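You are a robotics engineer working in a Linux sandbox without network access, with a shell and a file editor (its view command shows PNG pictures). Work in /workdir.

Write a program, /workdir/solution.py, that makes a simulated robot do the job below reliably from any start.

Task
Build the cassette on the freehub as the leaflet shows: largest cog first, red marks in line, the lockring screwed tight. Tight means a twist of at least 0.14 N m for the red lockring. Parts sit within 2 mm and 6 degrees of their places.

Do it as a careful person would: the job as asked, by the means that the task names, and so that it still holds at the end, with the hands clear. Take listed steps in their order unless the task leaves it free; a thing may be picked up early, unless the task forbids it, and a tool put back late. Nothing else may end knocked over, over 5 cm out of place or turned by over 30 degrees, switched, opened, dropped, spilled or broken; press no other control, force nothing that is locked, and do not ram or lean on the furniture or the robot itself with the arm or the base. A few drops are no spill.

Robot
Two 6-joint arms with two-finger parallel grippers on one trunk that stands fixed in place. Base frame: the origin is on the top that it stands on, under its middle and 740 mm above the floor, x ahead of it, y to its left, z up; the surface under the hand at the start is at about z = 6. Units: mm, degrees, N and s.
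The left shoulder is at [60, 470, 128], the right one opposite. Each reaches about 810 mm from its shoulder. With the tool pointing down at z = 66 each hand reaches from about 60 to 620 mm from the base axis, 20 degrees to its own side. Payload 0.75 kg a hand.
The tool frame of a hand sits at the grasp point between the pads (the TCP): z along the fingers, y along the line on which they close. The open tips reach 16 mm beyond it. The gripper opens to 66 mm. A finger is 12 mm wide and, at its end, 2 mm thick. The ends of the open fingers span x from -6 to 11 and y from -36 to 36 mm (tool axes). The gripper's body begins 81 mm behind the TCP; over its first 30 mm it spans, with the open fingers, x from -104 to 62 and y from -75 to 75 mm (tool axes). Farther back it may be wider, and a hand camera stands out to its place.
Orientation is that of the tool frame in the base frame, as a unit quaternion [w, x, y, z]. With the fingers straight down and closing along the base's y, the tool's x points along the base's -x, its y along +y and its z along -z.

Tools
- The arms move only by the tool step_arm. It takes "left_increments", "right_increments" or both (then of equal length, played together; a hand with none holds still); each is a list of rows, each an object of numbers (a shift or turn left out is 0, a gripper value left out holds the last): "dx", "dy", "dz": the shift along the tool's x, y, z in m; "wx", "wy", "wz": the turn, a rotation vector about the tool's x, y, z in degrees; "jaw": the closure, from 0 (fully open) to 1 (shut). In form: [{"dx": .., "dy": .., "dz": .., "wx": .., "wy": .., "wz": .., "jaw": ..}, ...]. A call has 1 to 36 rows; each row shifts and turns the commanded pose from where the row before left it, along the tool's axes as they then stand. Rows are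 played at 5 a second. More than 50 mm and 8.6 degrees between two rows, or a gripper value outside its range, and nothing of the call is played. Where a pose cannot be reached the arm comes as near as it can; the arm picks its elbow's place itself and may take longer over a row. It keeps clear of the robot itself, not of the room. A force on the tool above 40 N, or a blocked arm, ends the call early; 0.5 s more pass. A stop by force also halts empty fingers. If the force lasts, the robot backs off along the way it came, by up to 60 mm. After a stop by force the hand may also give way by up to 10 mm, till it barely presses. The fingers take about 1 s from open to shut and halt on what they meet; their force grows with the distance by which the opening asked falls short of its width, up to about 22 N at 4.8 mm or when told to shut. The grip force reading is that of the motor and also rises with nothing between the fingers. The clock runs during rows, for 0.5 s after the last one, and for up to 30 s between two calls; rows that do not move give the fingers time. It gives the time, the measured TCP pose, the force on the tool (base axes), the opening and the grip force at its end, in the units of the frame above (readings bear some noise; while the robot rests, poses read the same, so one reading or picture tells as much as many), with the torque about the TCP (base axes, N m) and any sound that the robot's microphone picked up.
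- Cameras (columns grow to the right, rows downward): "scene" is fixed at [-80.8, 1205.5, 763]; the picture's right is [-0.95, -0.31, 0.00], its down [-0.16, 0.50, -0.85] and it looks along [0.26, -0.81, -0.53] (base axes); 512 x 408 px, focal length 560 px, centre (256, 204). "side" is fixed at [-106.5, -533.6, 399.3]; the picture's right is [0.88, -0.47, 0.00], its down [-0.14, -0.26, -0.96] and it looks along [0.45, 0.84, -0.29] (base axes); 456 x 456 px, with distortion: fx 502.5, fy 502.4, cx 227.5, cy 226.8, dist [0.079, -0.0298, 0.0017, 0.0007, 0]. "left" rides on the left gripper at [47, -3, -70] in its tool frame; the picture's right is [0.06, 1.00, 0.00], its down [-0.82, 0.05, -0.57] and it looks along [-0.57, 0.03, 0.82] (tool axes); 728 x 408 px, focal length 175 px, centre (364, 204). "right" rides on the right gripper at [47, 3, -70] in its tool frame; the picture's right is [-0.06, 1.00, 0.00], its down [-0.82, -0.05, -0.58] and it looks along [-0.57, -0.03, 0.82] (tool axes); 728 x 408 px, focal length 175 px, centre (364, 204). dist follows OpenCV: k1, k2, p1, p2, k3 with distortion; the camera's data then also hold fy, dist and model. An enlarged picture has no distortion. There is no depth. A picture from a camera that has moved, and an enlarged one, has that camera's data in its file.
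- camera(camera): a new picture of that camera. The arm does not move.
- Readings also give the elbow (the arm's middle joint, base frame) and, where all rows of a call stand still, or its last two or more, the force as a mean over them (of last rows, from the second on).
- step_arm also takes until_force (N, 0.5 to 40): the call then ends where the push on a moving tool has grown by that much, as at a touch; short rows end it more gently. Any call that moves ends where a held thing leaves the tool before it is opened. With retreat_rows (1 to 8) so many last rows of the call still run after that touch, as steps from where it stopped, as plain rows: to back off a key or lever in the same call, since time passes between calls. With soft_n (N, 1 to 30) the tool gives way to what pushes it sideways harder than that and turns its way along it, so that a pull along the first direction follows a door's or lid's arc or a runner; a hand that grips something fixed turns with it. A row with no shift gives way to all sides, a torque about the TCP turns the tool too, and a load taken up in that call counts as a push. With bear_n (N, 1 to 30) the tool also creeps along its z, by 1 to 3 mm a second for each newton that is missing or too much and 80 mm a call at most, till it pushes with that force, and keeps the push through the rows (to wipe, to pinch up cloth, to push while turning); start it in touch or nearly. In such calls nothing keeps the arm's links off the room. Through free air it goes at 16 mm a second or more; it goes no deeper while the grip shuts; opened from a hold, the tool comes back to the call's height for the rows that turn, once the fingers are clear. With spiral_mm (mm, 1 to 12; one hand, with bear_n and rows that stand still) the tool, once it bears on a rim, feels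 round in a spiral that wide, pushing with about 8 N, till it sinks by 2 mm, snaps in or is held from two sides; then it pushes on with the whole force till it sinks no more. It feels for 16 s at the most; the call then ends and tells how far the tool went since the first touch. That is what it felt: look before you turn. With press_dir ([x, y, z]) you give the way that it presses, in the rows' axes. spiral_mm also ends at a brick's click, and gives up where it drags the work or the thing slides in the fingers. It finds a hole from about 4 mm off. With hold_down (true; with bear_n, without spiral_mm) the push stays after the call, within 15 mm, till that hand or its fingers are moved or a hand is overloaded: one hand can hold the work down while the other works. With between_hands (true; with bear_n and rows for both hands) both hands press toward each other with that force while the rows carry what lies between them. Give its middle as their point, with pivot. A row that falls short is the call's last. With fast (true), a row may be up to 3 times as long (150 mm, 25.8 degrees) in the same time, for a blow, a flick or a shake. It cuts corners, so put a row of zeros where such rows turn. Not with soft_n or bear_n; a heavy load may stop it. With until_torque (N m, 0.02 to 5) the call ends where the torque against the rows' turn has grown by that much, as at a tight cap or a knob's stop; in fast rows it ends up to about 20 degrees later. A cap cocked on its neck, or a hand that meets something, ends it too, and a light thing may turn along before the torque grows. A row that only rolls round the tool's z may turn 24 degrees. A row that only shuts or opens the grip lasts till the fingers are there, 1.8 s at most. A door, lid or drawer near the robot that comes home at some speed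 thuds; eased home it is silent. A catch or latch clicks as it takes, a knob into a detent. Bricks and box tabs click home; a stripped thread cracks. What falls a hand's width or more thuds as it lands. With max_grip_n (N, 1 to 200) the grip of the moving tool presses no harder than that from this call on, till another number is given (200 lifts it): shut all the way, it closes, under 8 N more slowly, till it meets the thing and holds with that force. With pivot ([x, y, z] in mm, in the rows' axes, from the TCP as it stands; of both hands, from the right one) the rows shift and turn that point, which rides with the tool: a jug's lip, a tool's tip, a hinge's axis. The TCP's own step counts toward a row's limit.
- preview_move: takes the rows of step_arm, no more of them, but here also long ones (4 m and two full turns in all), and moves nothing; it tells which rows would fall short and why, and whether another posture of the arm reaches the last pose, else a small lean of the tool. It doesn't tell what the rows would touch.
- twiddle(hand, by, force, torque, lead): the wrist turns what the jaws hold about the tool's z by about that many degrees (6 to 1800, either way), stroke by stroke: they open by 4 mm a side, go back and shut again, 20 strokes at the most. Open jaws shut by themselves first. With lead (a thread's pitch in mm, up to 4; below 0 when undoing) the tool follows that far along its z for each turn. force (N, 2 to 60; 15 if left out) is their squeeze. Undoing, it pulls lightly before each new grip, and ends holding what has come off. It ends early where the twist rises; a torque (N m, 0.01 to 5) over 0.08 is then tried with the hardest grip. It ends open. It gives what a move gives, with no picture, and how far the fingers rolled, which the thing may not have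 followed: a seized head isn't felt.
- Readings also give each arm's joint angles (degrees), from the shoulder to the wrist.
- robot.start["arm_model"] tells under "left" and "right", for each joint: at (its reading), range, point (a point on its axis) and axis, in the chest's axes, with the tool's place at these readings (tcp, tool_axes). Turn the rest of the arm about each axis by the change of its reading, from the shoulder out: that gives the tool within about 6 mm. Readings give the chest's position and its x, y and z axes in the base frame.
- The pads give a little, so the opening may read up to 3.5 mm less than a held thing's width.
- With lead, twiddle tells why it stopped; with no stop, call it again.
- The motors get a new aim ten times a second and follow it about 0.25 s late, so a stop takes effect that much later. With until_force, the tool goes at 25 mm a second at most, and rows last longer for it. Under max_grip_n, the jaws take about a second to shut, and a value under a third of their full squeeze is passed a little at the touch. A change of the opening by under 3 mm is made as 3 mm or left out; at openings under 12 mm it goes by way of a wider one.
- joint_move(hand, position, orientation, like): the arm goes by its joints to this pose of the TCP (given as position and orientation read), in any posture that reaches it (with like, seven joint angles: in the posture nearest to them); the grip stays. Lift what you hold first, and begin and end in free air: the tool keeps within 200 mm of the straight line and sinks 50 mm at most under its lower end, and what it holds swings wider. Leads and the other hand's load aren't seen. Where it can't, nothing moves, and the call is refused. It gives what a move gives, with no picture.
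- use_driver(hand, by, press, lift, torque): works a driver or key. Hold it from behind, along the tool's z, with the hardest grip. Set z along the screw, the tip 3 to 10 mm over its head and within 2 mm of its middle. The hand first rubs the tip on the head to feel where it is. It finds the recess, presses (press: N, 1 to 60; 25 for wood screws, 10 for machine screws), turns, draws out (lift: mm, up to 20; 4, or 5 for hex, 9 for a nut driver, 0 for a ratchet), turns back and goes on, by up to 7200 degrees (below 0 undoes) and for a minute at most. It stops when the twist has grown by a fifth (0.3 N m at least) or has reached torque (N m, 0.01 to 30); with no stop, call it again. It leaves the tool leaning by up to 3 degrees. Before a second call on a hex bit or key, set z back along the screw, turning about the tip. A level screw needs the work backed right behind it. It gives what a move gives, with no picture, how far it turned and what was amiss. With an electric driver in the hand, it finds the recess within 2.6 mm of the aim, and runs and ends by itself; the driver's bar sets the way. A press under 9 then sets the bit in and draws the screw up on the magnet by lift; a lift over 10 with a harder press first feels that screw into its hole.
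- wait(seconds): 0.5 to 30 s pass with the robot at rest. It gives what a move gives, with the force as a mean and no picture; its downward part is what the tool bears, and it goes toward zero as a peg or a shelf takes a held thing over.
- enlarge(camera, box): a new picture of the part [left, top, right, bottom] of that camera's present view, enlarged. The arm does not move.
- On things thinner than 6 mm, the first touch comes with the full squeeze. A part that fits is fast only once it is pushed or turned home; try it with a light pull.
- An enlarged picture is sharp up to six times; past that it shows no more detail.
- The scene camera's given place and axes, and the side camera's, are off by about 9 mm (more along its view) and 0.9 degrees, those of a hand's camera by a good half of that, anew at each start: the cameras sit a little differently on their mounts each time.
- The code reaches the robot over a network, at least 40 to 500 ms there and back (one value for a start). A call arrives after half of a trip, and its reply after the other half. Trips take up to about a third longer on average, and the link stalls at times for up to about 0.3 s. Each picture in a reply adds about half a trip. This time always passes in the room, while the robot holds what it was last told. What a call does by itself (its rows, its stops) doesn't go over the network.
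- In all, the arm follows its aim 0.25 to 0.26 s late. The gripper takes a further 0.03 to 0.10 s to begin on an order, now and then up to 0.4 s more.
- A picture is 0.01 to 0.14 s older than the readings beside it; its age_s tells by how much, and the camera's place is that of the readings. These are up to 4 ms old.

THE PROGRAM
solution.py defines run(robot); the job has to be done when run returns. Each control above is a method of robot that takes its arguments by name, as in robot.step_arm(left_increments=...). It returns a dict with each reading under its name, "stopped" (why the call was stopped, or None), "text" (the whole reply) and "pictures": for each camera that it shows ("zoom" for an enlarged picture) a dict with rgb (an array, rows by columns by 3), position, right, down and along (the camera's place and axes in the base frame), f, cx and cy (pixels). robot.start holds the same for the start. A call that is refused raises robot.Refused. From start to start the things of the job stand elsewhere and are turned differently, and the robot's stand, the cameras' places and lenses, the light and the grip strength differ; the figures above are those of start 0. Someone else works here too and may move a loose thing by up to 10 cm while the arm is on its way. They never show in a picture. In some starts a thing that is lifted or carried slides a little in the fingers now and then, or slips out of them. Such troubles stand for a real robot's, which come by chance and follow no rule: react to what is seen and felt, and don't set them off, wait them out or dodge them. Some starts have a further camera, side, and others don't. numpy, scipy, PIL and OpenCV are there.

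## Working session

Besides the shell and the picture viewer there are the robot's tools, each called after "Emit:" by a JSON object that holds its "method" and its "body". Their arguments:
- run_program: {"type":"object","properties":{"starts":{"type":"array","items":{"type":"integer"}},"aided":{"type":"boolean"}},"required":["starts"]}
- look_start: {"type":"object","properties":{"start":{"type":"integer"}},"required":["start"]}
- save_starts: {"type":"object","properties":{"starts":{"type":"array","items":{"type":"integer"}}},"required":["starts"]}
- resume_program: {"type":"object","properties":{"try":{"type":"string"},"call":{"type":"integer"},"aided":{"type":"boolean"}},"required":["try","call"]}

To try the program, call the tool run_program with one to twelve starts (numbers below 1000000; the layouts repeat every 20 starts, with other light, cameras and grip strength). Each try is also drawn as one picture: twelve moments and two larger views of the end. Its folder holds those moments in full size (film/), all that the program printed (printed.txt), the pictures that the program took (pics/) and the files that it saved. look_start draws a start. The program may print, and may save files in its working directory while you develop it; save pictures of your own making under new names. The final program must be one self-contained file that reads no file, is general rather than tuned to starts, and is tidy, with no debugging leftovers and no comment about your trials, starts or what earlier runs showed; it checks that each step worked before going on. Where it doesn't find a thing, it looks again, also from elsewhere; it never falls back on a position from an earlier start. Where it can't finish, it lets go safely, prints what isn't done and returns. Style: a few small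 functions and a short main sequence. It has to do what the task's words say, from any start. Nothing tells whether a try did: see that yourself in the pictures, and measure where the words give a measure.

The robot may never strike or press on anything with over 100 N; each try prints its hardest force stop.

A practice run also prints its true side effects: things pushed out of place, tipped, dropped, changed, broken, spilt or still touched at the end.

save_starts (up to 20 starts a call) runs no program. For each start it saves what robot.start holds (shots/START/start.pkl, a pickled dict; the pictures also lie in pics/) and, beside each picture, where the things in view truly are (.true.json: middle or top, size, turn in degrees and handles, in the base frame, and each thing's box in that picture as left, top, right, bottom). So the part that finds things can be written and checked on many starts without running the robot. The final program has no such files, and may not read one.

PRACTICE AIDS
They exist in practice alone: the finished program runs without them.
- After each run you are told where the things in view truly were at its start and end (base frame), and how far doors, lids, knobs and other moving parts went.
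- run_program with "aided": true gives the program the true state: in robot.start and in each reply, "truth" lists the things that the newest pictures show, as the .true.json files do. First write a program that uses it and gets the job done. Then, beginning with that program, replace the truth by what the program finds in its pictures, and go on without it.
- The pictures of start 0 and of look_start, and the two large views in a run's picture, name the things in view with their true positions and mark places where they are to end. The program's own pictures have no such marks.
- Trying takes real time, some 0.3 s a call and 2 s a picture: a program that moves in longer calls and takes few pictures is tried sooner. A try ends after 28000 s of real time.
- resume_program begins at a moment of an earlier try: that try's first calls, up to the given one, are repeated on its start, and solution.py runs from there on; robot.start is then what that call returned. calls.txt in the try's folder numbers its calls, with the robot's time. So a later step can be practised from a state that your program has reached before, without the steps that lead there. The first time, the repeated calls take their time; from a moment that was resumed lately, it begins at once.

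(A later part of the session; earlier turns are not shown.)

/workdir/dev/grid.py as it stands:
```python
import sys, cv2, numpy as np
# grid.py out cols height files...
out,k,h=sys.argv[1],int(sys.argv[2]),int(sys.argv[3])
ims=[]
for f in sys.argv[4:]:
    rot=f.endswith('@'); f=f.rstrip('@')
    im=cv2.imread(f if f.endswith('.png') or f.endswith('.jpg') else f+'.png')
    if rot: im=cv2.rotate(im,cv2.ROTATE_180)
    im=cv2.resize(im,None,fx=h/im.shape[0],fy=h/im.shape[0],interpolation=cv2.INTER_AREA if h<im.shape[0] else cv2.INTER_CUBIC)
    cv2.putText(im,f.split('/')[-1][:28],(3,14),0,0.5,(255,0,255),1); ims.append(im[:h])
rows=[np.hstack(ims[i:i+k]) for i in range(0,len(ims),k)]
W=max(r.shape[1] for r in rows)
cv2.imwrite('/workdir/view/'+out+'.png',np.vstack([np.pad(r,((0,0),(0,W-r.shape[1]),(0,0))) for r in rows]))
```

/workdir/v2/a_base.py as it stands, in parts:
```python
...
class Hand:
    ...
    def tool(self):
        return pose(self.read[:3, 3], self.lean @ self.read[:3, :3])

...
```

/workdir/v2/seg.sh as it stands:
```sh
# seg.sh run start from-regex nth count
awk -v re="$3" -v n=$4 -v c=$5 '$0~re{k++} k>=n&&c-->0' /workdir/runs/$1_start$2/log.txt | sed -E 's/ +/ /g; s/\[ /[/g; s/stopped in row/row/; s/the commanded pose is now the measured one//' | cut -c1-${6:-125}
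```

View /workdir/view/out.png

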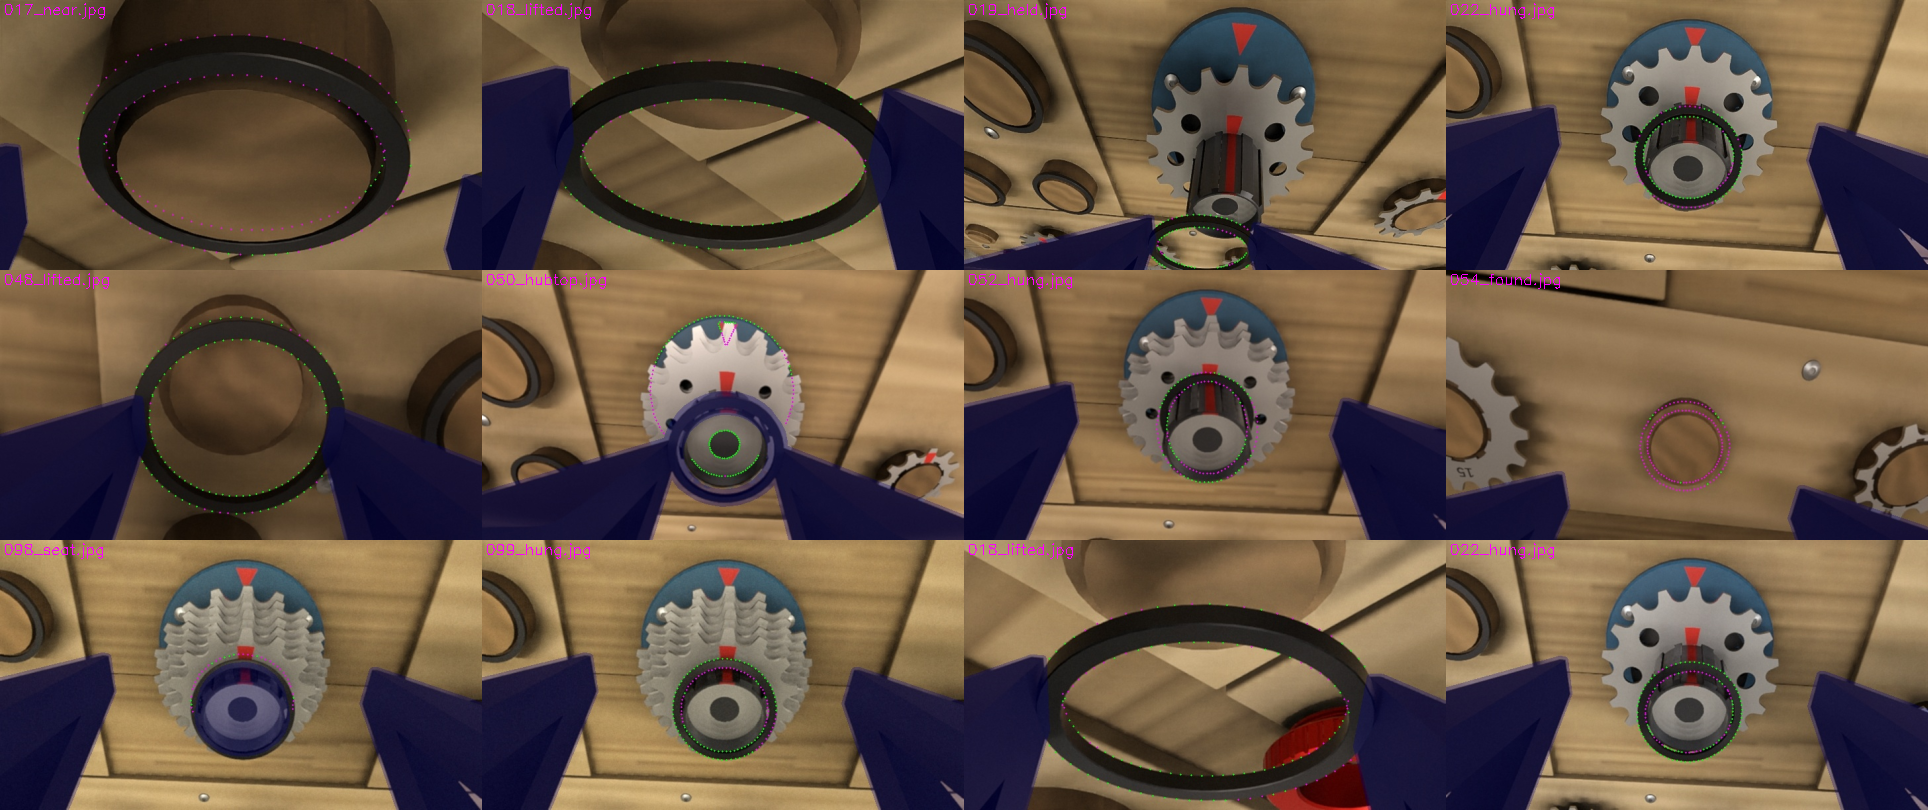

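```bash
cd /workdir && cat > v2/hung.py <<'E'
import sys,re,glob
import numpy as np
def nums(l,k=0):
    s=re.findall(r'\[([^\]]*)\]',l)[k]; return np.array([float(x) for x in re.findall(r'-?\d+\.\d*',s)])
ok={}
for r in sys.argv[1:]:
  for d in sorted(glob.glob(f'/workdir/runs/{r}_start*')):
    rel=None
    for l in open(d+'/log.txt'):
        s=l.strip()
        if s.startswith('held'): held=nums(l)
        if s.startswith('RELEASE'): rel=(s.split()[1][:2],nums(l),float(s.split('up')[1].split()[0]),nums(l,1),held); n=0
        elif s.startswith('HUNG') and rel:
            v=nums(l); p,m,up,tool,h=rel; down=np.array([v[4],-v[3]])
            print(d[-7:],p,'miss',m[:3].round(1),m[3:].round(1),'up',up,'head',round(tool[2]),'side',round(h[1]),'| hung',v[:3].round(1),'down',round(np.degrees(np.arctan2(down[1],down[0]))),'t',round(np.hypot(*down)),'yaw',round(v[5])); rel=None
        elif s.startswith(('spacer','gold','1','lock','DONE')) and rel: ok.setdefault('wide' if rel[0] in('19','18','17','16') else 'cog' if rel[0][0]=='1' else rel[0],[]).append(np.r_[rel[1],rel[2]]); rel=None
for k,v in ok.items(): v=np.array(v); print(k,len(v),v.mean(0).round(2),v.std(0).round(2))
E
python v2/hung.py 038 039 | sed -E 's/ +/ /g; s/\[ /[/g'; sh v2/seg.sh 039 20 "scan.*1.02" 1 22;  sh v2/seg.sh 039 25 "scan.*1.02 #142" 1 6
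```

```text
_start0 19 miss [0. -0.1 -0.7] [-0.2 -0. -0.5] up 3.7 head 23 side 28 | hung [-0. 0.1 -31.8] down 70 t 9 yaw -1
_start0 18 miss [0. 0.1 -0.6] [-0.4 -0.1 0.1] up 3.0 head 3 side 27 | hung [-0.1 -0.1 -5.6] down -44 t 9 yaw 0
start11 19 miss [0. -0.1 0.1] [0.1 -0.2 -0.2] up 3.7 head 12 side 28 | hung [-0.4 -0.6 -1. ] down -102 t 13 yaw 0
start13 18 miss [-0.1 0.1 -0.2] [-0.1 -0.4 0.1] up 3.0 head 0 side 27 | hung [-0.1 -0.1 -4.4] down -32 t 9 yaw 0
start13 16 miss [-0. 0. 0.] [0. 0.2 0.3] up 1.5 head 26 side 25 | hung [-0.3 -0.1 -2. ] down -116 t 10 yaw 0
start21 sp miss [0.3 -0.3 0.8] [-0.3 -0.2 0.2] up 1.5 head 2 side 0 | hung [-4.4 -0.2 -5.1] down -174 t 7 yaw 0
start22 19 miss [-0. -0.2 -0.6] [-0.1 -0.2 0.1] up 4.3 head 40 side 28 | hung [-0. -0. -4.5] down -17 t 10 yaw 0
start22 sp miss [-0.1 0.2 0.8] [-0. 0.1 -0.2] up 1.5 head 0 side 0 | hung [0.9 -1. -5.2] down -110 t 18 yaw -1
start23 sp miss [-0.4 -0.1 0.7] [-0.4 -0.4 -0. ] up 1.5 head 0 side 0 | hung [0.7 0.4 -4.3] down 157 t 13 yaw 0
start23 17 miss [0. -0.2 -0.9] [0.3 0.2 0.4] up 3.0 head 40 side 26 | hung [-0.1 -0.4 -1.4] down -87 t 12 yaw 0
start23 sp miss [-0.3 0.2 0.5] [0.1 0.2 -0.3] up 1.5 head 0 side 0 | hung [0.4 -0.4 -5. ] down -159 t 15 yaw 0
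start24 17 miss [-0.1 0.2 -0.6] [0.2 0.3 0.3] up 3.9 head 60 side 26 | hung [-0.2 -0.2 -4.9] down -89 t 9 yaw -1
start24 16 miss [0.1 -0.1 0.1] [-0.5 -0.7 -0. ] up 4.5 head 50 side 25 | hung [-0.3 -0.5 -1.3] down -105 t 13 yaw 0
start25 19 miss [0.1 -0.2 -0.4] [0.3 0.1 -0. ] up 4.5 head 49 side 28 | hung [-0.2 -0.4 -0.9] down -90 t 11 yaw 0
start25 sp miss [-0. 0.1 0.4] [0.1 -0.2 -0.5] up 1.5 head -2 side 0 | hung [0.8 0. -5.3] down -178 t 11 yaw 0
start25 17 miss [-0.1 -0.2 2. ] [0.3 0.5 -0.2] up 1.5 head 60 side 26 | hung [-0.4 -0.5 -1.2] down -106 t 13 yaw 0
start25 sp miss [-0.1 0.1 -1.2] [0.5 0.4 0.1] up 1.5 head -2 side 0 | hung [0.8 0. -4.9] down -177 t 10 yaw 0
start25 16 miss [-2.5 1.4 -0.6] [1.5 1.4 -0.3] up 1.5 head 59 side 25 | hung [-2.8 1.3 1.8] down 152 t 16 yaw 0
start25 sp miss [-0.3 -0. 0.6] [-0.8 -0.6 0.2] up 1.5 head -2 side 0 | hung [-0.1 0. -8.1] down -176 t 45 yaw -2
start26 go miss [-0.2 -0.4 -0. ] [-0.2 0. -0.2] up 1.5 head 2 side 0 | hung [0.9 -0.3 -6.4] down -132 t 15 yaw 2
start27 go miss [0.1 0.1 -0.6] [0.3 0.1 0.1] up 1.5 head 1 side 0 | hung [0.9 0.7 -5.8] down 112 t 16 yaw 1
start28 19 miss [-0. -0.1 -0.7] [0.2 0. 0.5] up 4.2 head 40 side 28 | hung [-0.2 -0.1 -3.7] down -90 t 8 yaw -1
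start28 17 miss [-1.7 1.4 1. ] [0.5 0.3 0.7] up 1.5 head 61 side 26 | hung [-2. 2.1 1.7] down 126 t 13 yaw 0
start28 sp miss [-0.4 0.1 -0.6] [0.5 0.1 0.2] up 1.5 head -3 side 0 | hung [-6.1 -2.2 -5.6] down -131 t 39 yaw 0
start29 sp miss [-0.3 0.1 0.7] [-0.4 0.5 -0.2] up 1.5 head 2 side 0 | hung [0.6 0.2 -5.1] down -179 t 15 yaw 1
start29 11 miss [0.1 0. -0.3] [-0.5 0.2 -0.3] up 1.5 head 1 side 0 | hung [0.4 0.3 0.2] down 32 t 5 yaw 0
wide 35 [-0.02 0.02 -0.4 0.08 0.07 -0.01 3.47] [0.12 0.09 0.46 0.33 0.24 0.42 1.3 ]
go 8 [-0.01 0.07 -0.4 0.06 0.07 0.03 1.5 ] [0.17 0.17 0.39 0.17 0.27 0.19 0. ]
sp 53 [-0.03 0.07 -0.08 0.1 -0.09 -0.14 1.5 ] [0.17 0.17 0.43 0.32 0.31 0.24 0. ]
cog 33 [0.05 -0.02 -0.13 0.05 -0.1 0.03 1.5 ] [0.11 0.09 0.49 0.46 0.4 0.23 0. ]
lo 3 [0.22 0.19 -0.52 0.24 0.46 0.06 1.5 ] [0.04 0.08 0.39 0.45 0.56 0.17 0. ]
 scan [448.15 -61.4 12.33 -1.07 0.17 0. ] 1.02 #127
 found [445.43 -67. 14.3 -0.74 0.4 -0. ] 0.93 #128
 near [446.48 -62.95 15.13 -0.87 -1.7 -0.04] 0.82 grip [0. 0. 0. 0.71 -40.4 -0.26] 
 near [447.98 -62.24 15.92 -0.94 -1.03 -0.02] 0.93 grip [0. 0. 0. 0.71 -40.4 -0.26] #129
 down False 8.0 [1.14 2.79 -3.18] [-0.6 -3.8 -3. ] 
 lifted [2.78 -0.08 2.44 8.1 37.46 -2.9 ] 0.52 38.1 #130
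 no grip 38.1 
lockring 1 1864.9 958 
 LAG left [-145. 462.7 148.3 -0.19 41.88 0.07] [445. -62.7 91.7 0. 140.99 0.45] [-3.9 8.1 0.8] 
 LAG left [-142. 458.3 164.3 -2.38 40.42 1.06] [442. -58.3 75.7 1.2 142.41 3.31] [4.6 -9.9 -5.1] 
 LAG left [-75.1 279.3 152.3 -2.69 23.96 1.14] [375.1 120.7 87.7 1.45 158.86 4.04] [8. -13.4 -1.9] 
FAILED the way of the left hand is blocked 
 scan [439.48 -60.95 11.44 3.04 -3.79 0.01] 1.02 #142
 found [434.03 -59.3 10.77 3.5 -5.35 -0.02] 1.0 #143
 LAG left [-5.47 -0.44 -5.09 13.16 -5.43 16.76] [430.1 -64.5 61.6 -20.43 145.96 -5.22] [1.6 -4.9 0.3] 
 LAG left [-2.77 -2.11 -7.09 12.11 -5.55 16.37] [429.2 -61.9 50.1 -20.47 146.36 -3.39] [-0.4 -1.8 1.9] 
 near [441.12 -51.62 15.94 3.2 1.14 0.18] 0 grip [0. 0. -0. 8.46 -32.93 29.23] #144
lockring 1 3398.2 1707 
```

```bash
cd /workdir && ls runs/039_start20/*.jpg | tail -6 | tr '\n' ' '; python dev/grid.py out 4 270 runs/039_start20/{127_scan,128_found,129_near,130_lifted}.jpg runs/039_start25/{142_scan,143_found,144_near,145_found}.jpg
```

```text
runs/039_start20/125_scan.jpg runs/039_start20/126_scan.jpg runs/039_start20/127_scan.jpg runs/039_start20/128_found.jpg runs/039_start20/129_near.jpg runs/039_start20/130_lifted.jpg 
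```

View /workdir/view/out.png

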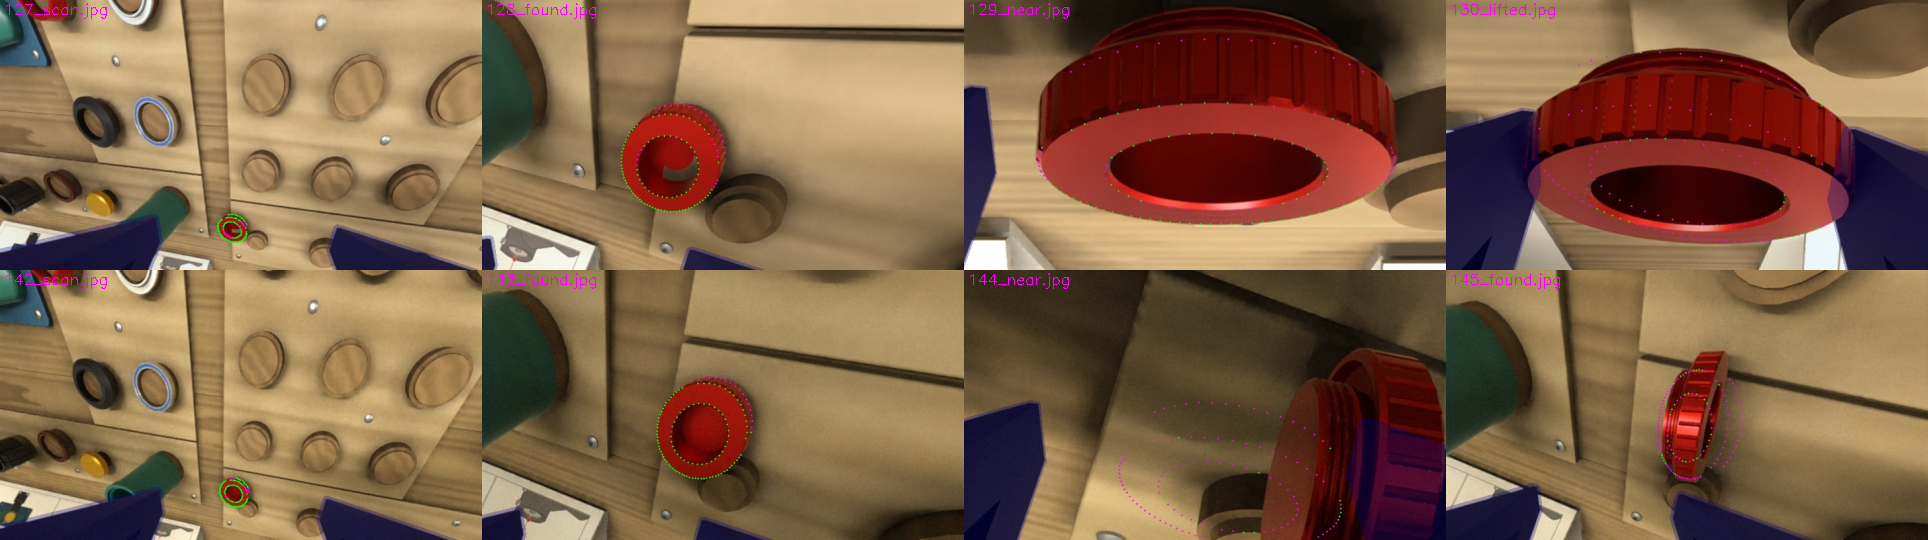

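```bash
cd /workdir; wc -l v2/a_base.py v2/b_job.py v2/dbg.py; cat v2/a_base.py
```

```text
  432 v2/a_base.py
  419 v2/b_job.py
   62 v2/dbg.py
  913 total
"""Build the cassette on the freehub: shim, cogs and spacers in turn, then the lockring."""
from collections import namedtuple

import cv2
import numpy as np
from numpy.linalg import inv, norm
from scipy.spatial.transform import Rotation

# The hand, in its own frame: the edges of a finger's end, and the middle between the two ends.
DOWN = np.diag([-1.0, 1.0, -1.0])
FINGER = np.array([[14.4, 12.6, -7.7], [9.39, 1.5, 17.3], [9.4, 0, 17.2], [-0.54, 0, 17.05], [-9.5, 2.5, -8.0]])
TIP = np.array([4.4, 0, 17.1])
# Degrees by which each joint's aim must lead it to bear the arm's weight and to overcome its friction,
# and how both grow with the joint's lever, in mm of the hand's height a degree.
PLAY = np.array([[-0.05, 0.62, -0.75, -0.05, -0.2, 0], [0.08, 0, 0.27, 0.15, 0.12, 0.05]])
LOAD = np.array([[0, -0.165, 0.21, 0, 0, 0], [0, 0.083, 0, 0, 0, 0]])
# Outward, sideways and upward: the pull in N under which the arm creeps, and its stiffness in N a mm.
CREEP, STIFFNESS = np.array([[6, 1.3, 2], [9, 6, 6]])
# A tooth's flank: its phase in degrees from the tip, and its height over the pitch circle.
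TOOTH = ([0, 43, 49, 56, 64, 71, 79, 86, 94, 109, 131, 154, 180],
         [2, 2, 1.55, 0.91, 0.1, -0.59, -1.31, -1.82, -2.24, -2.79, -3.26, -3.54, -3.64])
# Weights of red, green and blue that tell each kind of surface from what lies round it; steel may look darker too.
BRIGHT, STEEL, RED, BLUE, GOLD, DARK = np.array(
    [[.3, .3, .4, 0], [-.3, 0, 1.3, 1], [1, -.8, -.2, 0], [-.7, 0, .7, 0], [.4, .6, -1.2, 0], [-.8, -.2, 0, 0]])
# The freehub: height of its top rim, and from there the face of its foot and the seat of the first part.
TOP, FOOT, SEAT = 71.8, -67.6, -38.1
BORE = 16.3
ROUND = np.arange(0, 360, 10)


class Failure(Exception):
    """The job can't go on."""


# Poses are 4 x 4 matrices, in mm; angles are in degrees.

def turn(*vector):
    return Rotation.from_rotvec(np.ravel(vector), degrees=True).as_matrix()


def pose(p=(0, 0, 0), R=np.eye(3)):
    M = np.eye(4)
    M[:3, :3], M[:3, 3] = R, p
    return M


def spin(*vector):
    return pose(R=turn(*vector))


def apply(M, points):
    return np.asarray(points) @ M[:3, :3].T + M[:3, 3]


def offset(A, B):
    """The shift and the turn that take pose B to pose A."""
    return np.r_[A[:3, 3] - B[:3, 3], Rotation.from_matrix(A[:3, :3] @ B[:3, :3].T).as_rotvec(degrees=True)]


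def moved(M, shift, rotation=(0, 0, 0)):
    return pose(M[:3, 3] + shift, turn(rotation) @ M[:3, :3])


def bearing(v):
    return np.degrees(np.arctan2(v[1], v[0]))


def tilt(M):
    return np.degrees(np.arccos(min(1, abs(M[2, 2]))))


def polar(r, a, z=0):
    return np.c_[r * np.cos(np.radians(a)), r * np.sin(np.radians(a)), z + 0 * np.asarray(a)]


# An outline tells, for an eye in the thing's frame, rows of [point, direction of the edge, colour on its left].

def curve(f, t, colour):
    return np.c_[f(t), f(t + 0.5) - f(t - 0.5), np.tile(colour, (len(t), 1))]


def arc(r, z, colour, middle=0, half=180, n=60):
    return curve(lambda a: polar(r, a, z), middle + half * (2 * np.arange(n) + 1 - n) / n, colour)


def path(corners, colour, counts):
    return np.vstack([curve(lambda t: a + np.outer((t + 1) / (n + 1), b - a), np.arange(n), colour)
                      for a, b, n in zip(corners, corners[1:], counts) if n])


def wall(r, height, colour, eye, bore=False):
    edge = arc(r, 0, colour, n=72)
    facing = ((eye - edge[:, :3])[:, :2] * edge[:, :2]).sum(1) > 0
    edge[facing != bore, 2] = -height
    return edge


def hub_outline(eye):
    """The freehub's frame lies in the middle of its top rim; the red arrow on its foot is on its -x."""
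    near, arrow = bearing(eye), np.array([[-31, 0], [-41.5, 5], [-41.5, -5], [-31, 0]])
    return np.vstack([arc(6.05, -6.75, -BRIGHT, n=40), arc(14.85, -6.65, BRIGHT, near + 180, 70, 30),
                      arc(14.96, -0.14, BRIGHT, near, 75, 30), arc(44.2, FOOT, BLUE, near, 120, 80),
                      path(np.c_[arrow, [FOOT + 1.8] * 4], RED, [10, 8, 10])])


def finger_outline(gap):
    right = FINGER + [0, gap / 2, 0]
    return np.vstack([path(right, DARK, [16, 0, 12, 16]), path(right[::-1] * [1, -1, 1], DARK, [16, 12, 0, 16])])


# A part's frame lies in the middle of its top face; a cog's red mark is on its -x.
# Clarity is the share of its outline that commonly shows; tint weighs red, green, blue and 1 to above 0 on its face.

Part = namedtuple('Part', 'name radius height outline clarity teeth tint pegged rough',
                  defaults=[1, 0, (0, 0, 0, 1), None, 0.12])


def cog(teeth):
    pitch = 6.35 / np.sin(np.pi / teeth)
    phases = (360 * np.arange(teeth)[:, None] + [-20, 20, 60, 75, 115, 160, 200, 245, 285, 300]).ravel()
    edge = curve(lambda t: polar(pitch + np.interp(abs((t + 180) % 360 - 180), *TOOTH), 180 + t / teeth), phases, STEEL)
    return Part(f'{teeth}-tooth cog', pitch + 1.5, 1.8, lambda eye: edge, 1, teeth)


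def shim_outline(eye):
    return np.vstack([arc(21, 0, GOLD, n=72), arc(17.9, 0, -GOLD, bearing(eye), 100, 40)])


def spacer_outline(eye):
    return np.vstack([wall(21, 2.56, DARK, eye), wall(17.9, 2.56, -DARK, eye, bore=True)])


def pegged_outline(eye):
    return np.vstack([wall(21, 2.56, DARK, eye), arc(16, 0.44, -DARK, n=72)])


def lockring_outline(eye):
    near, shade = bearing(eye), np.array([.6, 0, 0, 1])
    return np.vstack([arc(19.4, -0.4, RED, near + 180, 115, 56), arc(19.4, -6, RED, near, 50, 16),
                      arc(19, 0, shade, near, 50, 16), arc(12.3, 0, shade * [-1, 1, 1, 1], n=36)])


SHIM = Part('gold shim', 21, 1.85, shim_outline, 0.7)
SPACER = Part('spacer', 21, 2.56, spacer_outline, 0.85, tint=(1, 0, -1, 45), pegged=pegged_outline)
LOCKRING = Part('lockring', 19.4, 12, lockring_outline, 0.85, tint=(1, -1.8, 0, -10), rough=0.3)
HUB_FOOT = Part('freehub', 44.2, 4.2, lambda eye: arc(44.2, 0, BLUE))


def variants(yaws=(0,), tilts=(), heights=(0,)):
    leans = [np.zeros(3)] + [t * axis for k, t in enumerate(tilts, 1) for axis in polar(1, np.arange(0, 360, 60 / k))]
    return [pose([0, 0, z], turn(lean) @ turn(0, 0, a)) for z in heights for lean in leans for a in yaws]


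def tooth_turns(part):
    return np.arange(-2, 3) * 72 / part.teeth if part.teeth else (0,)


class Picture:
    """A hand camera's picture, with the pose from which it was taken."""

    def __init__(self, shot, lens):
        self.image = cv2.GaussianBlur(shot['rgb'].astype('f4'), (0, 0), 0.8)
        self.f, self.centre, self.lens = shot['f'], np.array([shot['cx'], shot['cy']]) - 0.5, lens

    def pixels(self, points):
        p = apply(inv(self.lens), points)
        return self.centre + self.f * p[..., :2] / np.maximum(p[..., 2:], 1)

    def sample(self, u, blur=0):
        image = cv2.GaussianBlur(self.image, (0, 0), blur) if blur > 0.5 else self.image
        return cv2.remap(image, *np.moveaxis(u.astype('f4'), -1, 0), cv2.INTER_LINEAR, borderValue=(np.nan,) * 3)

    def hide(self, *clouds):
        """Blank out what some points enclose; a second cloud leaves a hole."""
        hulls = [cv2.convexHull(np.int32(self.pixels(points))) for points in clouds]
        cv2.fillPoly(self.image, hulls, (np.nan,) * 3)
        cv2.polylines(self.image, hulls, True, (np.nan,) * 3, 7)

    def search(self, outline, W, span, variants=(np.eye(4),), step=0.5):
        """The variants of pose W, each shifted in W's plane to where its outline meets the most contrast; best first."""
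        eye = apply(inv(W), self.lens[:3, 3])
        flat = lambda p: (p[..., :2] - eye[:2]) * eye[2] / (eye[2] - p[..., 2:]) / step
        edges = [outline(apply(inv(V), eye)) for V in variants]
        spots = [flat(apply(V, edge[:, :3])) - flat(np.zeros(3)) for V, edge in zip(variants, edges)]
        half, room = int(min(np.abs(spots).max(), 100 / step)) + 2, int(span / step)
        g = np.arange(-half - room, half + room + 1) * step
        grid = apply(W, np.stack(np.meshgrid(g, g, [0]), -1)[:, :, 0])
        top = self.sample(self.pixels(grid), 0.6 * step * self.f / norm(eye))
        slope = np.nan_to_num(np.gradient(top, axis=1) + 1j * np.gradient(top, axis=0))
        slope /= norm(slope, axis=2, keepdims=True) + 8
        slope = np.dstack([slope, (slope ** 2).sum(2)]).astype('c8')
        matches = []
        for V, edge, spot in zip(variants, edges, spots):
            along = flat(apply(V, edge[:, :3] + 0.01 * edge[:, 3:6])) - flat(np.zeros(3)) - spot
            left = along @ [[1j], [-1]] * np.sign(eye[2]) / norm(along, axis=1, keepdims=True)
            kernel = np.zeros((2 * half + 1, 2 * half + 1, 4), 'c8')
            cells = np.int32(spot.T[::-1].clip(-half, half) + half + 0.5)
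            np.add.at(kernel, tuple(cells), left ** [1, 1, 1, 2] * edge[:, 6:] / len(edge))
            score = sum(cv2.matchTemplate(f(slope), f(kernel), cv2.TM_CCORR) for f in (np.real, np.imag))
            shift = (np.array(cv2.minMaxLoc(score)[3]) - room) * step * (1 - V[2, 3] / eye[2])
            matches.append((score.max(), W @ moved(V, [*shift, 0])))
        return [M for _, M in sorted(matches, key=lambda match: -match[0])]

    def edges(self, edge, W, reach):
        """Where an outline is drawn, its normals, and how far along them the picture's own edges lie."""
        u = self.pixels(apply(W, edge[:, :3]))
        along = self.pixels(apply(W, edge[:, :3] + 0.01 * edge[:, 3:6])) - u
        n = along[:, ::-1] * [-1, 1] / (norm(along, axis=1, keepdims=True) + 1e-12)
        s = np.arange(-reach - 1, reach + 1.01, 0.5)
        v = self.sample(u[:, None] + s[:, None] * n[:, None])
        drop = v[:, :-2] - v[:, 2:]
        seen = np.isfinite(drop).all((1, 2))
        d = np.nan_to_num((drop * edge[:, None, 6:9]).sum(-1))
        d = np.maximum(d, -d * edge[:, 9:])
        i, k = np.arange(len(d)), d[:, 1:-1].argmax(1) + 1
        a, b, c = d[i, k - 1], d[i, k], d[i, k + 1]
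        at = s[k + 1] + np.clip(0.25 * (a - c) / np.minimum(a - 2 * b + c, -1e-6), -0.25, 0.25)
        return u, n, at, seen, seen & (b > 2.5), np.sign(np.nan_to_num(drop[i, k]).sum(1))

    def fit(self, outline, W, spread=(3, 3, 3, 3, 3, 3), reach=1.5, rough=0.12):
        """Refine a pose, and the glow of bright over dark, on the edges; also gives the share of them that fit."""
        scale, x = self.f / norm(W[:3, 3] - self.lens[:3, 3]), np.zeros(7)
        placed, stiff = lambda x: W @ pose(x[:3], turn(x[3:6])), np.diag(1 / np.r_[spread, 0.5] ** 2)
        for r in np.geomspace(max(reach * scale, 2), max(1.8 * rough * scale, 2), 6):
            edge = outline(apply(inv(placed(x)), self.lens[:3, 3]))
            u, n, at, seen, found, glow = self.edges(edge, placed(x), r)
            error = lambda x: (((self.pixels(apply(placed(x), edge[:, :3])) - u) * n).sum(1) - at + glow * x[6]) * found
            for _ in range(4):
                e = error(x)
                J = np.stack([(error(x + d) - e) / 1e-3 for d in np.eye(7) * 1e-3], 1)
                weighed = J.T / (1 + (e / (0.2 * r)) ** 2) ** 2 / (0.4 * r) ** 2
                x = x - np.linalg.solve(weighed @ J + stiff, weighed @ e + stiff @ x)
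        good = found & (abs(error(x)) < max(0.7, rough * scale))
        return placed(x), good.sum() / max(seen.sum(), 0.5 * len(edge))

    def locate(self, part, W, span, tilts=(), heights=(0,), step=0.5):
        """A part's pose within some span of pose W, and how well it fits: about 1 where it is plainly seen."""
        guesses, spread = variants(tooth_turns(part), tilts, heights), (3, 3, 6 * step, 4, 4, 3 if part.teeth else 0.1)
        outlines = [part.outline, part.pegged] if part.pegged and W[2, 3] < 35 else [part.outline]
        fits = [(*self.fit(outline, guess, spread, 3 * step, part.rough), outline) for outline in outlines
                for guess in self.search(outline, W, span, guesses, step)[:1 + len(guesses) // 15]]
        W, _, outline = max(fits, key=lambda found: found[1])
        W, share = self.fit(outline, W, spread, 3 * step, part.rough)
        face = self.sample(self.pixels(apply(W, polar(part.radius - 1.7, ROUND)))[None])[0] @ part.tint[:3] + part.tint[3]
        if (face < 0).sum() > (face > 0).sum():
            return W, 0
        if part.teeth:
            turns = 360 * np.arange(part.teeth) / part.teeth
            points = np.stack([polar(r, 180 + turns) for r in (19, 20, 21)])
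            redness = np.nan_to_num(self.sample(self.pixels(apply(W, points))) @ RED[:3]).mean(0)
            W = W @ spin(0, 0, turns[redness.argmax()] * (redness.max() > 45))
        return W, share / part.clarity


def lens_pose(shot):
    axes = np.stack([shot['right'], shot['down'], shot['along']], 1)
    return pose(shot['position'], Rotation.from_matrix(axes).as_matrix())


class Hand:
    """One arm. `aim` is its commanded pose, `read` its measured one, and `tool` that with its lean put right."""

    def __init__(self, robot, side, reach=555):
        self.robot, self.side, self.model = robot, side, robot.start['arm_model'][side]
        self.shoulder = np.add(robot.start['chest position'], self.model['point'][1])
        self.note(robot.start)
        self.aim, self.lean, self.reach, self.back = self.read, np.eye(3), reach, np.inf
        self.camera = inv(self.read) @ lens_pose(robot.start['pictures'][side])

    def note(self, reply):
        w, x, y, z = reply[self.side + '_orientation']
        self.read = pose(reply[self.side + '_position'], Rotation.from_quat([x, y, z, w]).as_matrix())
        self.gap, self.joints = reply[self.side + '_finger_gap'], reply[self.side + '_joint angles']
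        self.force = np.array(reply[self.side + '_wrist_force'])
        return reply

    @property
    def tool(self):
        return pose(self.read[:3, 3], self.lean @ self.read[:3, :3])

    def level(self, W):
        """Correct the hand's lean by a thing that is known to stand level, and give that thing's pose anew."""
        before = self.tool
        self.lean = turn(np.degrees(np.cross(W[:3, 2], [0, 0, 1]))) @ self.lean
        return self.tool @ inv(before) @ W

    def within_reach(self, goal, axis=None):
        """Slant a pose about its point until the wrist is near enough to the shoulder, and no farther than `back`."""
        while tilt(goal) < 39:
            wrist = goal[:3, 3] - 200 * self.lean.T @ goal[:3, 2]
            if wrist[0] < self.back and norm(wrist - self.shoulder) < self.reach:
                break
            outward = wrist - self.shoulder if wrist[0] < self.back else [1, 0, 0]
            about = np.cross(outward, [0, 0, 1]) if axis is None else axis
            goal = moved(goal, 0, about / norm(about))
        return goal

    def rows(self, aim, step=30):
        d = offset(aim, self.aim)
        n, rows = int(max(norm(d[:3]) / step, norm(d[3:]) / 8)) + 1, []
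        for _ in range(n):
            row = np.r_[d[:3] @ self.aim[:3, :3] / 1000, d[3:] @ self.aim[:3, :3]] / n
            rows.append(dict(zip(('dx', 'dy', 'dz', 'wx', 'wy', 'wz'), row.tolist())))
            self.aim = moved(self.aim, d[:3] / n, d[3:] / n)
        return rows

    def play(self, rows, **options):
        """Play rows; False if the robot stopped them."""
        rows = rows + [{'dx': 0.0}]
        for i in range(0, len(rows), 36):
            if self.note(self.robot.step_arm(**{self.side + '_increments': rows[i:i + 36]}, **options))['stopped']:
                self.aim = self.read
                return False
        lag = offset(self.aim, self.read)
        if norm(lag[:3]) > 45 or norm(lag[3:]) > 9:
            LOG('   LAG', self.side, lag, V(self.read), self.force)
            self.rest()
            return False
        return True

    def rest(self):
        """Take the present pose as the aim; the robot drops an aim that it can't reach."""
        x, y, z, w = Rotation.from_matrix(self.read[:3, :3]).as_quat().tolist()
        self.aim = self.read
        try:
            self.note(self.robot.joint_move(hand=self.side, position=self.read[:3, 3].tolist(),
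                                            orientation=[w, x, y, z], like=self.joints))
        except self.robot.Refused as e:
            LOG('   REFUSED', e)

    def go(self, *goals, step=30):
        rows = []
        for goal in map(self.within_reach, goals):
            rows += self.rows(pose(goal[:3, 3], self.lean.T @ goal[:3, :3]), step)
        return self.play(rows)

    def travel(self, goal):
        """Go to a pose over the top of everything on the bench."""
        raised = lambda M: moved(M, [0, 0, max(0, 135 - M[2, 3])])
        if not any(self.go(raised(self.tool), raised(goal), goal, step=step) for step in (30, 15, 10)):
            raise Failure(f'the way of the {self.side} hand is blocked')

    def push(self, shift, step=30, **options):
        return self.play(self.rows(moved(self.aim, shift), step), **options)

    def lift(self, height, step=30):
        """Raise the hand by that much, however far it trails its aim."""
        goal = self.read[2, 3] + height
        return all(self.push([0, 0, goal - self.read[2, 3]], step) for _ in range(4) if goal - self.read[2, 3] > 4)

    def roll(self, angle, step, **options):
        """Turn the wrist clockwise, as seen from above."""
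        n, self.aim = int(abs(angle) / step) + 1, self.aim @ spin(0, 0, angle)
        return self.play([{'wz': float(angle / n)}] * n, **options)

    def jacobian(self):
        """How the tool shifts and turns for one degree of each joint."""
        M, axes = np.eye(4), []
        for rest, now, point, axis in zip(self.model['at'], self.joints, self.model['point'], self.model['axis']):
            if any(axis):
                axes.append((M[:3, :3] @ axis, apply(M, point)))
                M = M @ pose(point, turn(np.multiply(axis, now - rest))) @ inv(pose(point))
        return np.array([np.r_[np.radians(np.cross(u, apply(M, self.model['tcp']) - p)), u] for u, p in axes]).T

    def settle(self, goal, held, within=1.2, height=1.5, tries=4):
        """Bring a frame on the hand near a pose in spite of the joints' friction, pulling each joint just enough."""
        for _ in range(tries):
            miss, J = offset(goal, self.tool @ held), self.jacobian()
            if norm(miss[:2]) < within and abs(miss[2]) < height and norm(miss[3:]) < 1.2:
                return True
            need, pull = (np.linalg.solve(J, d) for d in (offset(goal @ inv(held), self.tool), offset(self.aim, self.read)))
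            sag, friction = PLAY + LOAD * abs(J[2])
            harder = np.sign(need) * (pull - sag) + np.maximum(0.7 * abs(need), 0.06)
            enough = np.sign(need) * np.clip(harder, abs(need) + friction, abs(need) + 2.5 * friction + 0.7)
            lead = J @ (sag + np.where(abs(need) < 0.06, 0.7 * (pull - sag), enough))
            if not self.play(self.rows(moved(self.read, lead[:3], lead[3:]))) or self.force[2] > 20:
                self.play(self.rows(self.read))
                break
        return False

    def ease(self, goal, held, within, height=1.0):
        """Bring it onto the pose finely: under a pull too weak to make them slip, the joints creep."""
        self.settle(goal, held, 1, height, 7)
        for _ in range(35):
            outward = turn(0, 0, bearing(self.read[:3, 3] - self.shoulder))
            miss = offset(goal, self.tool @ held)[:3] @ outward
            if norm(miss[:2]) < within:
                return True
            pull = np.clip(miss * [30, 6, 1], -CREEP, CREEP)
            lead = outward @ ((pull + self.force @ outward) / STIFFNESS)
            if not self.play(self.rows(moved(self.aim, lead)) + [{'dx': 0.0}] * int(2 + 8 * min(1, norm(miss[:2])))):
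                break
        return False

    def jaws(self, gap, **options):
        return self.play([{'jaw': float(np.clip(1 - gap / 66, 0, 1))}, {'dx': 0.0}], **options)

    def enlarged(self, box):
        return self.robot.enlarge(camera=self.side, box=[int(b) for b in box])['pictures']['zoom']

    def close_up(self, points):
        wide = Picture(self.robot.start['pictures'][self.side], self.tool @ self.camera)
        u, size = wide.pixels(points), np.array(wide.image.shape[1::-1])
        low = np.clip(u.min(0), 0, size - 40)
        return self.enlarged(np.r_[low, np.clip(u.max(0), low + 40, size)])

    def picture(self, shot):
        pic = Picture(shot, self.tool @ self.camera)
        finger = np.vstack([FINGER, FINGER[[1, 3]] + 2.6 * (FINGER[[0, 4]] - FINGER[[1, 3]])]) + [0, self.gap / 2, 0]
        for side in (1, -1):
            pic.hide(apply(self.tool, finger * [1, side, 1]))
        return pic

    def look(self, W, radius, depth=0):
        """A picture enlarged round a disc or a cylinder, with the fingers blanked out."""
        return self.picture(self.close_up(apply(W, np.vstack([polar(radius, ROUND), polar(radius, ROUND, -depth)]))))

    def see(self, part, W, span, tilts=(), heights=(0,)):
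        """Look for a part within some span of a pose; gives its pose and the share of its outline that fits."""
        return self.look(W, part.radius + span + 3).locate(part, W, span, tilts, heights, 0.5 if span < 10 else 0.8)

    def calibrate(self):
        """Find where the camera truly sits on the hand, from the open fingers."""
        outline = lambda eye: finger_outline(self.gap)
        pic = Picture(self.robot.camera(camera=self.side)['pictures'][self.side], self.camera)
        guesses = [pic.search(outline, pose([0, 0, z]), 20, step=1)[0] for z in range(-16, 17, 4)]
        fits = [pic.fit(outline, guess, (3, 3, 3, .3, .3, .3), 2) for guess in guesses]
        self.camera = inv(max(fits, key=lambda found: found[1])[0]) @ self.camera
        pic = Picture(self.close_up(apply(self.tool, outline(None)[:, :3])), self.camera)
        fingers, share = pic.fit(outline, np.eye(4), (2, 2, 2, .4, .4, .4), 1)
        self.camera = inv(fingers) @ self.camera
        return share
```

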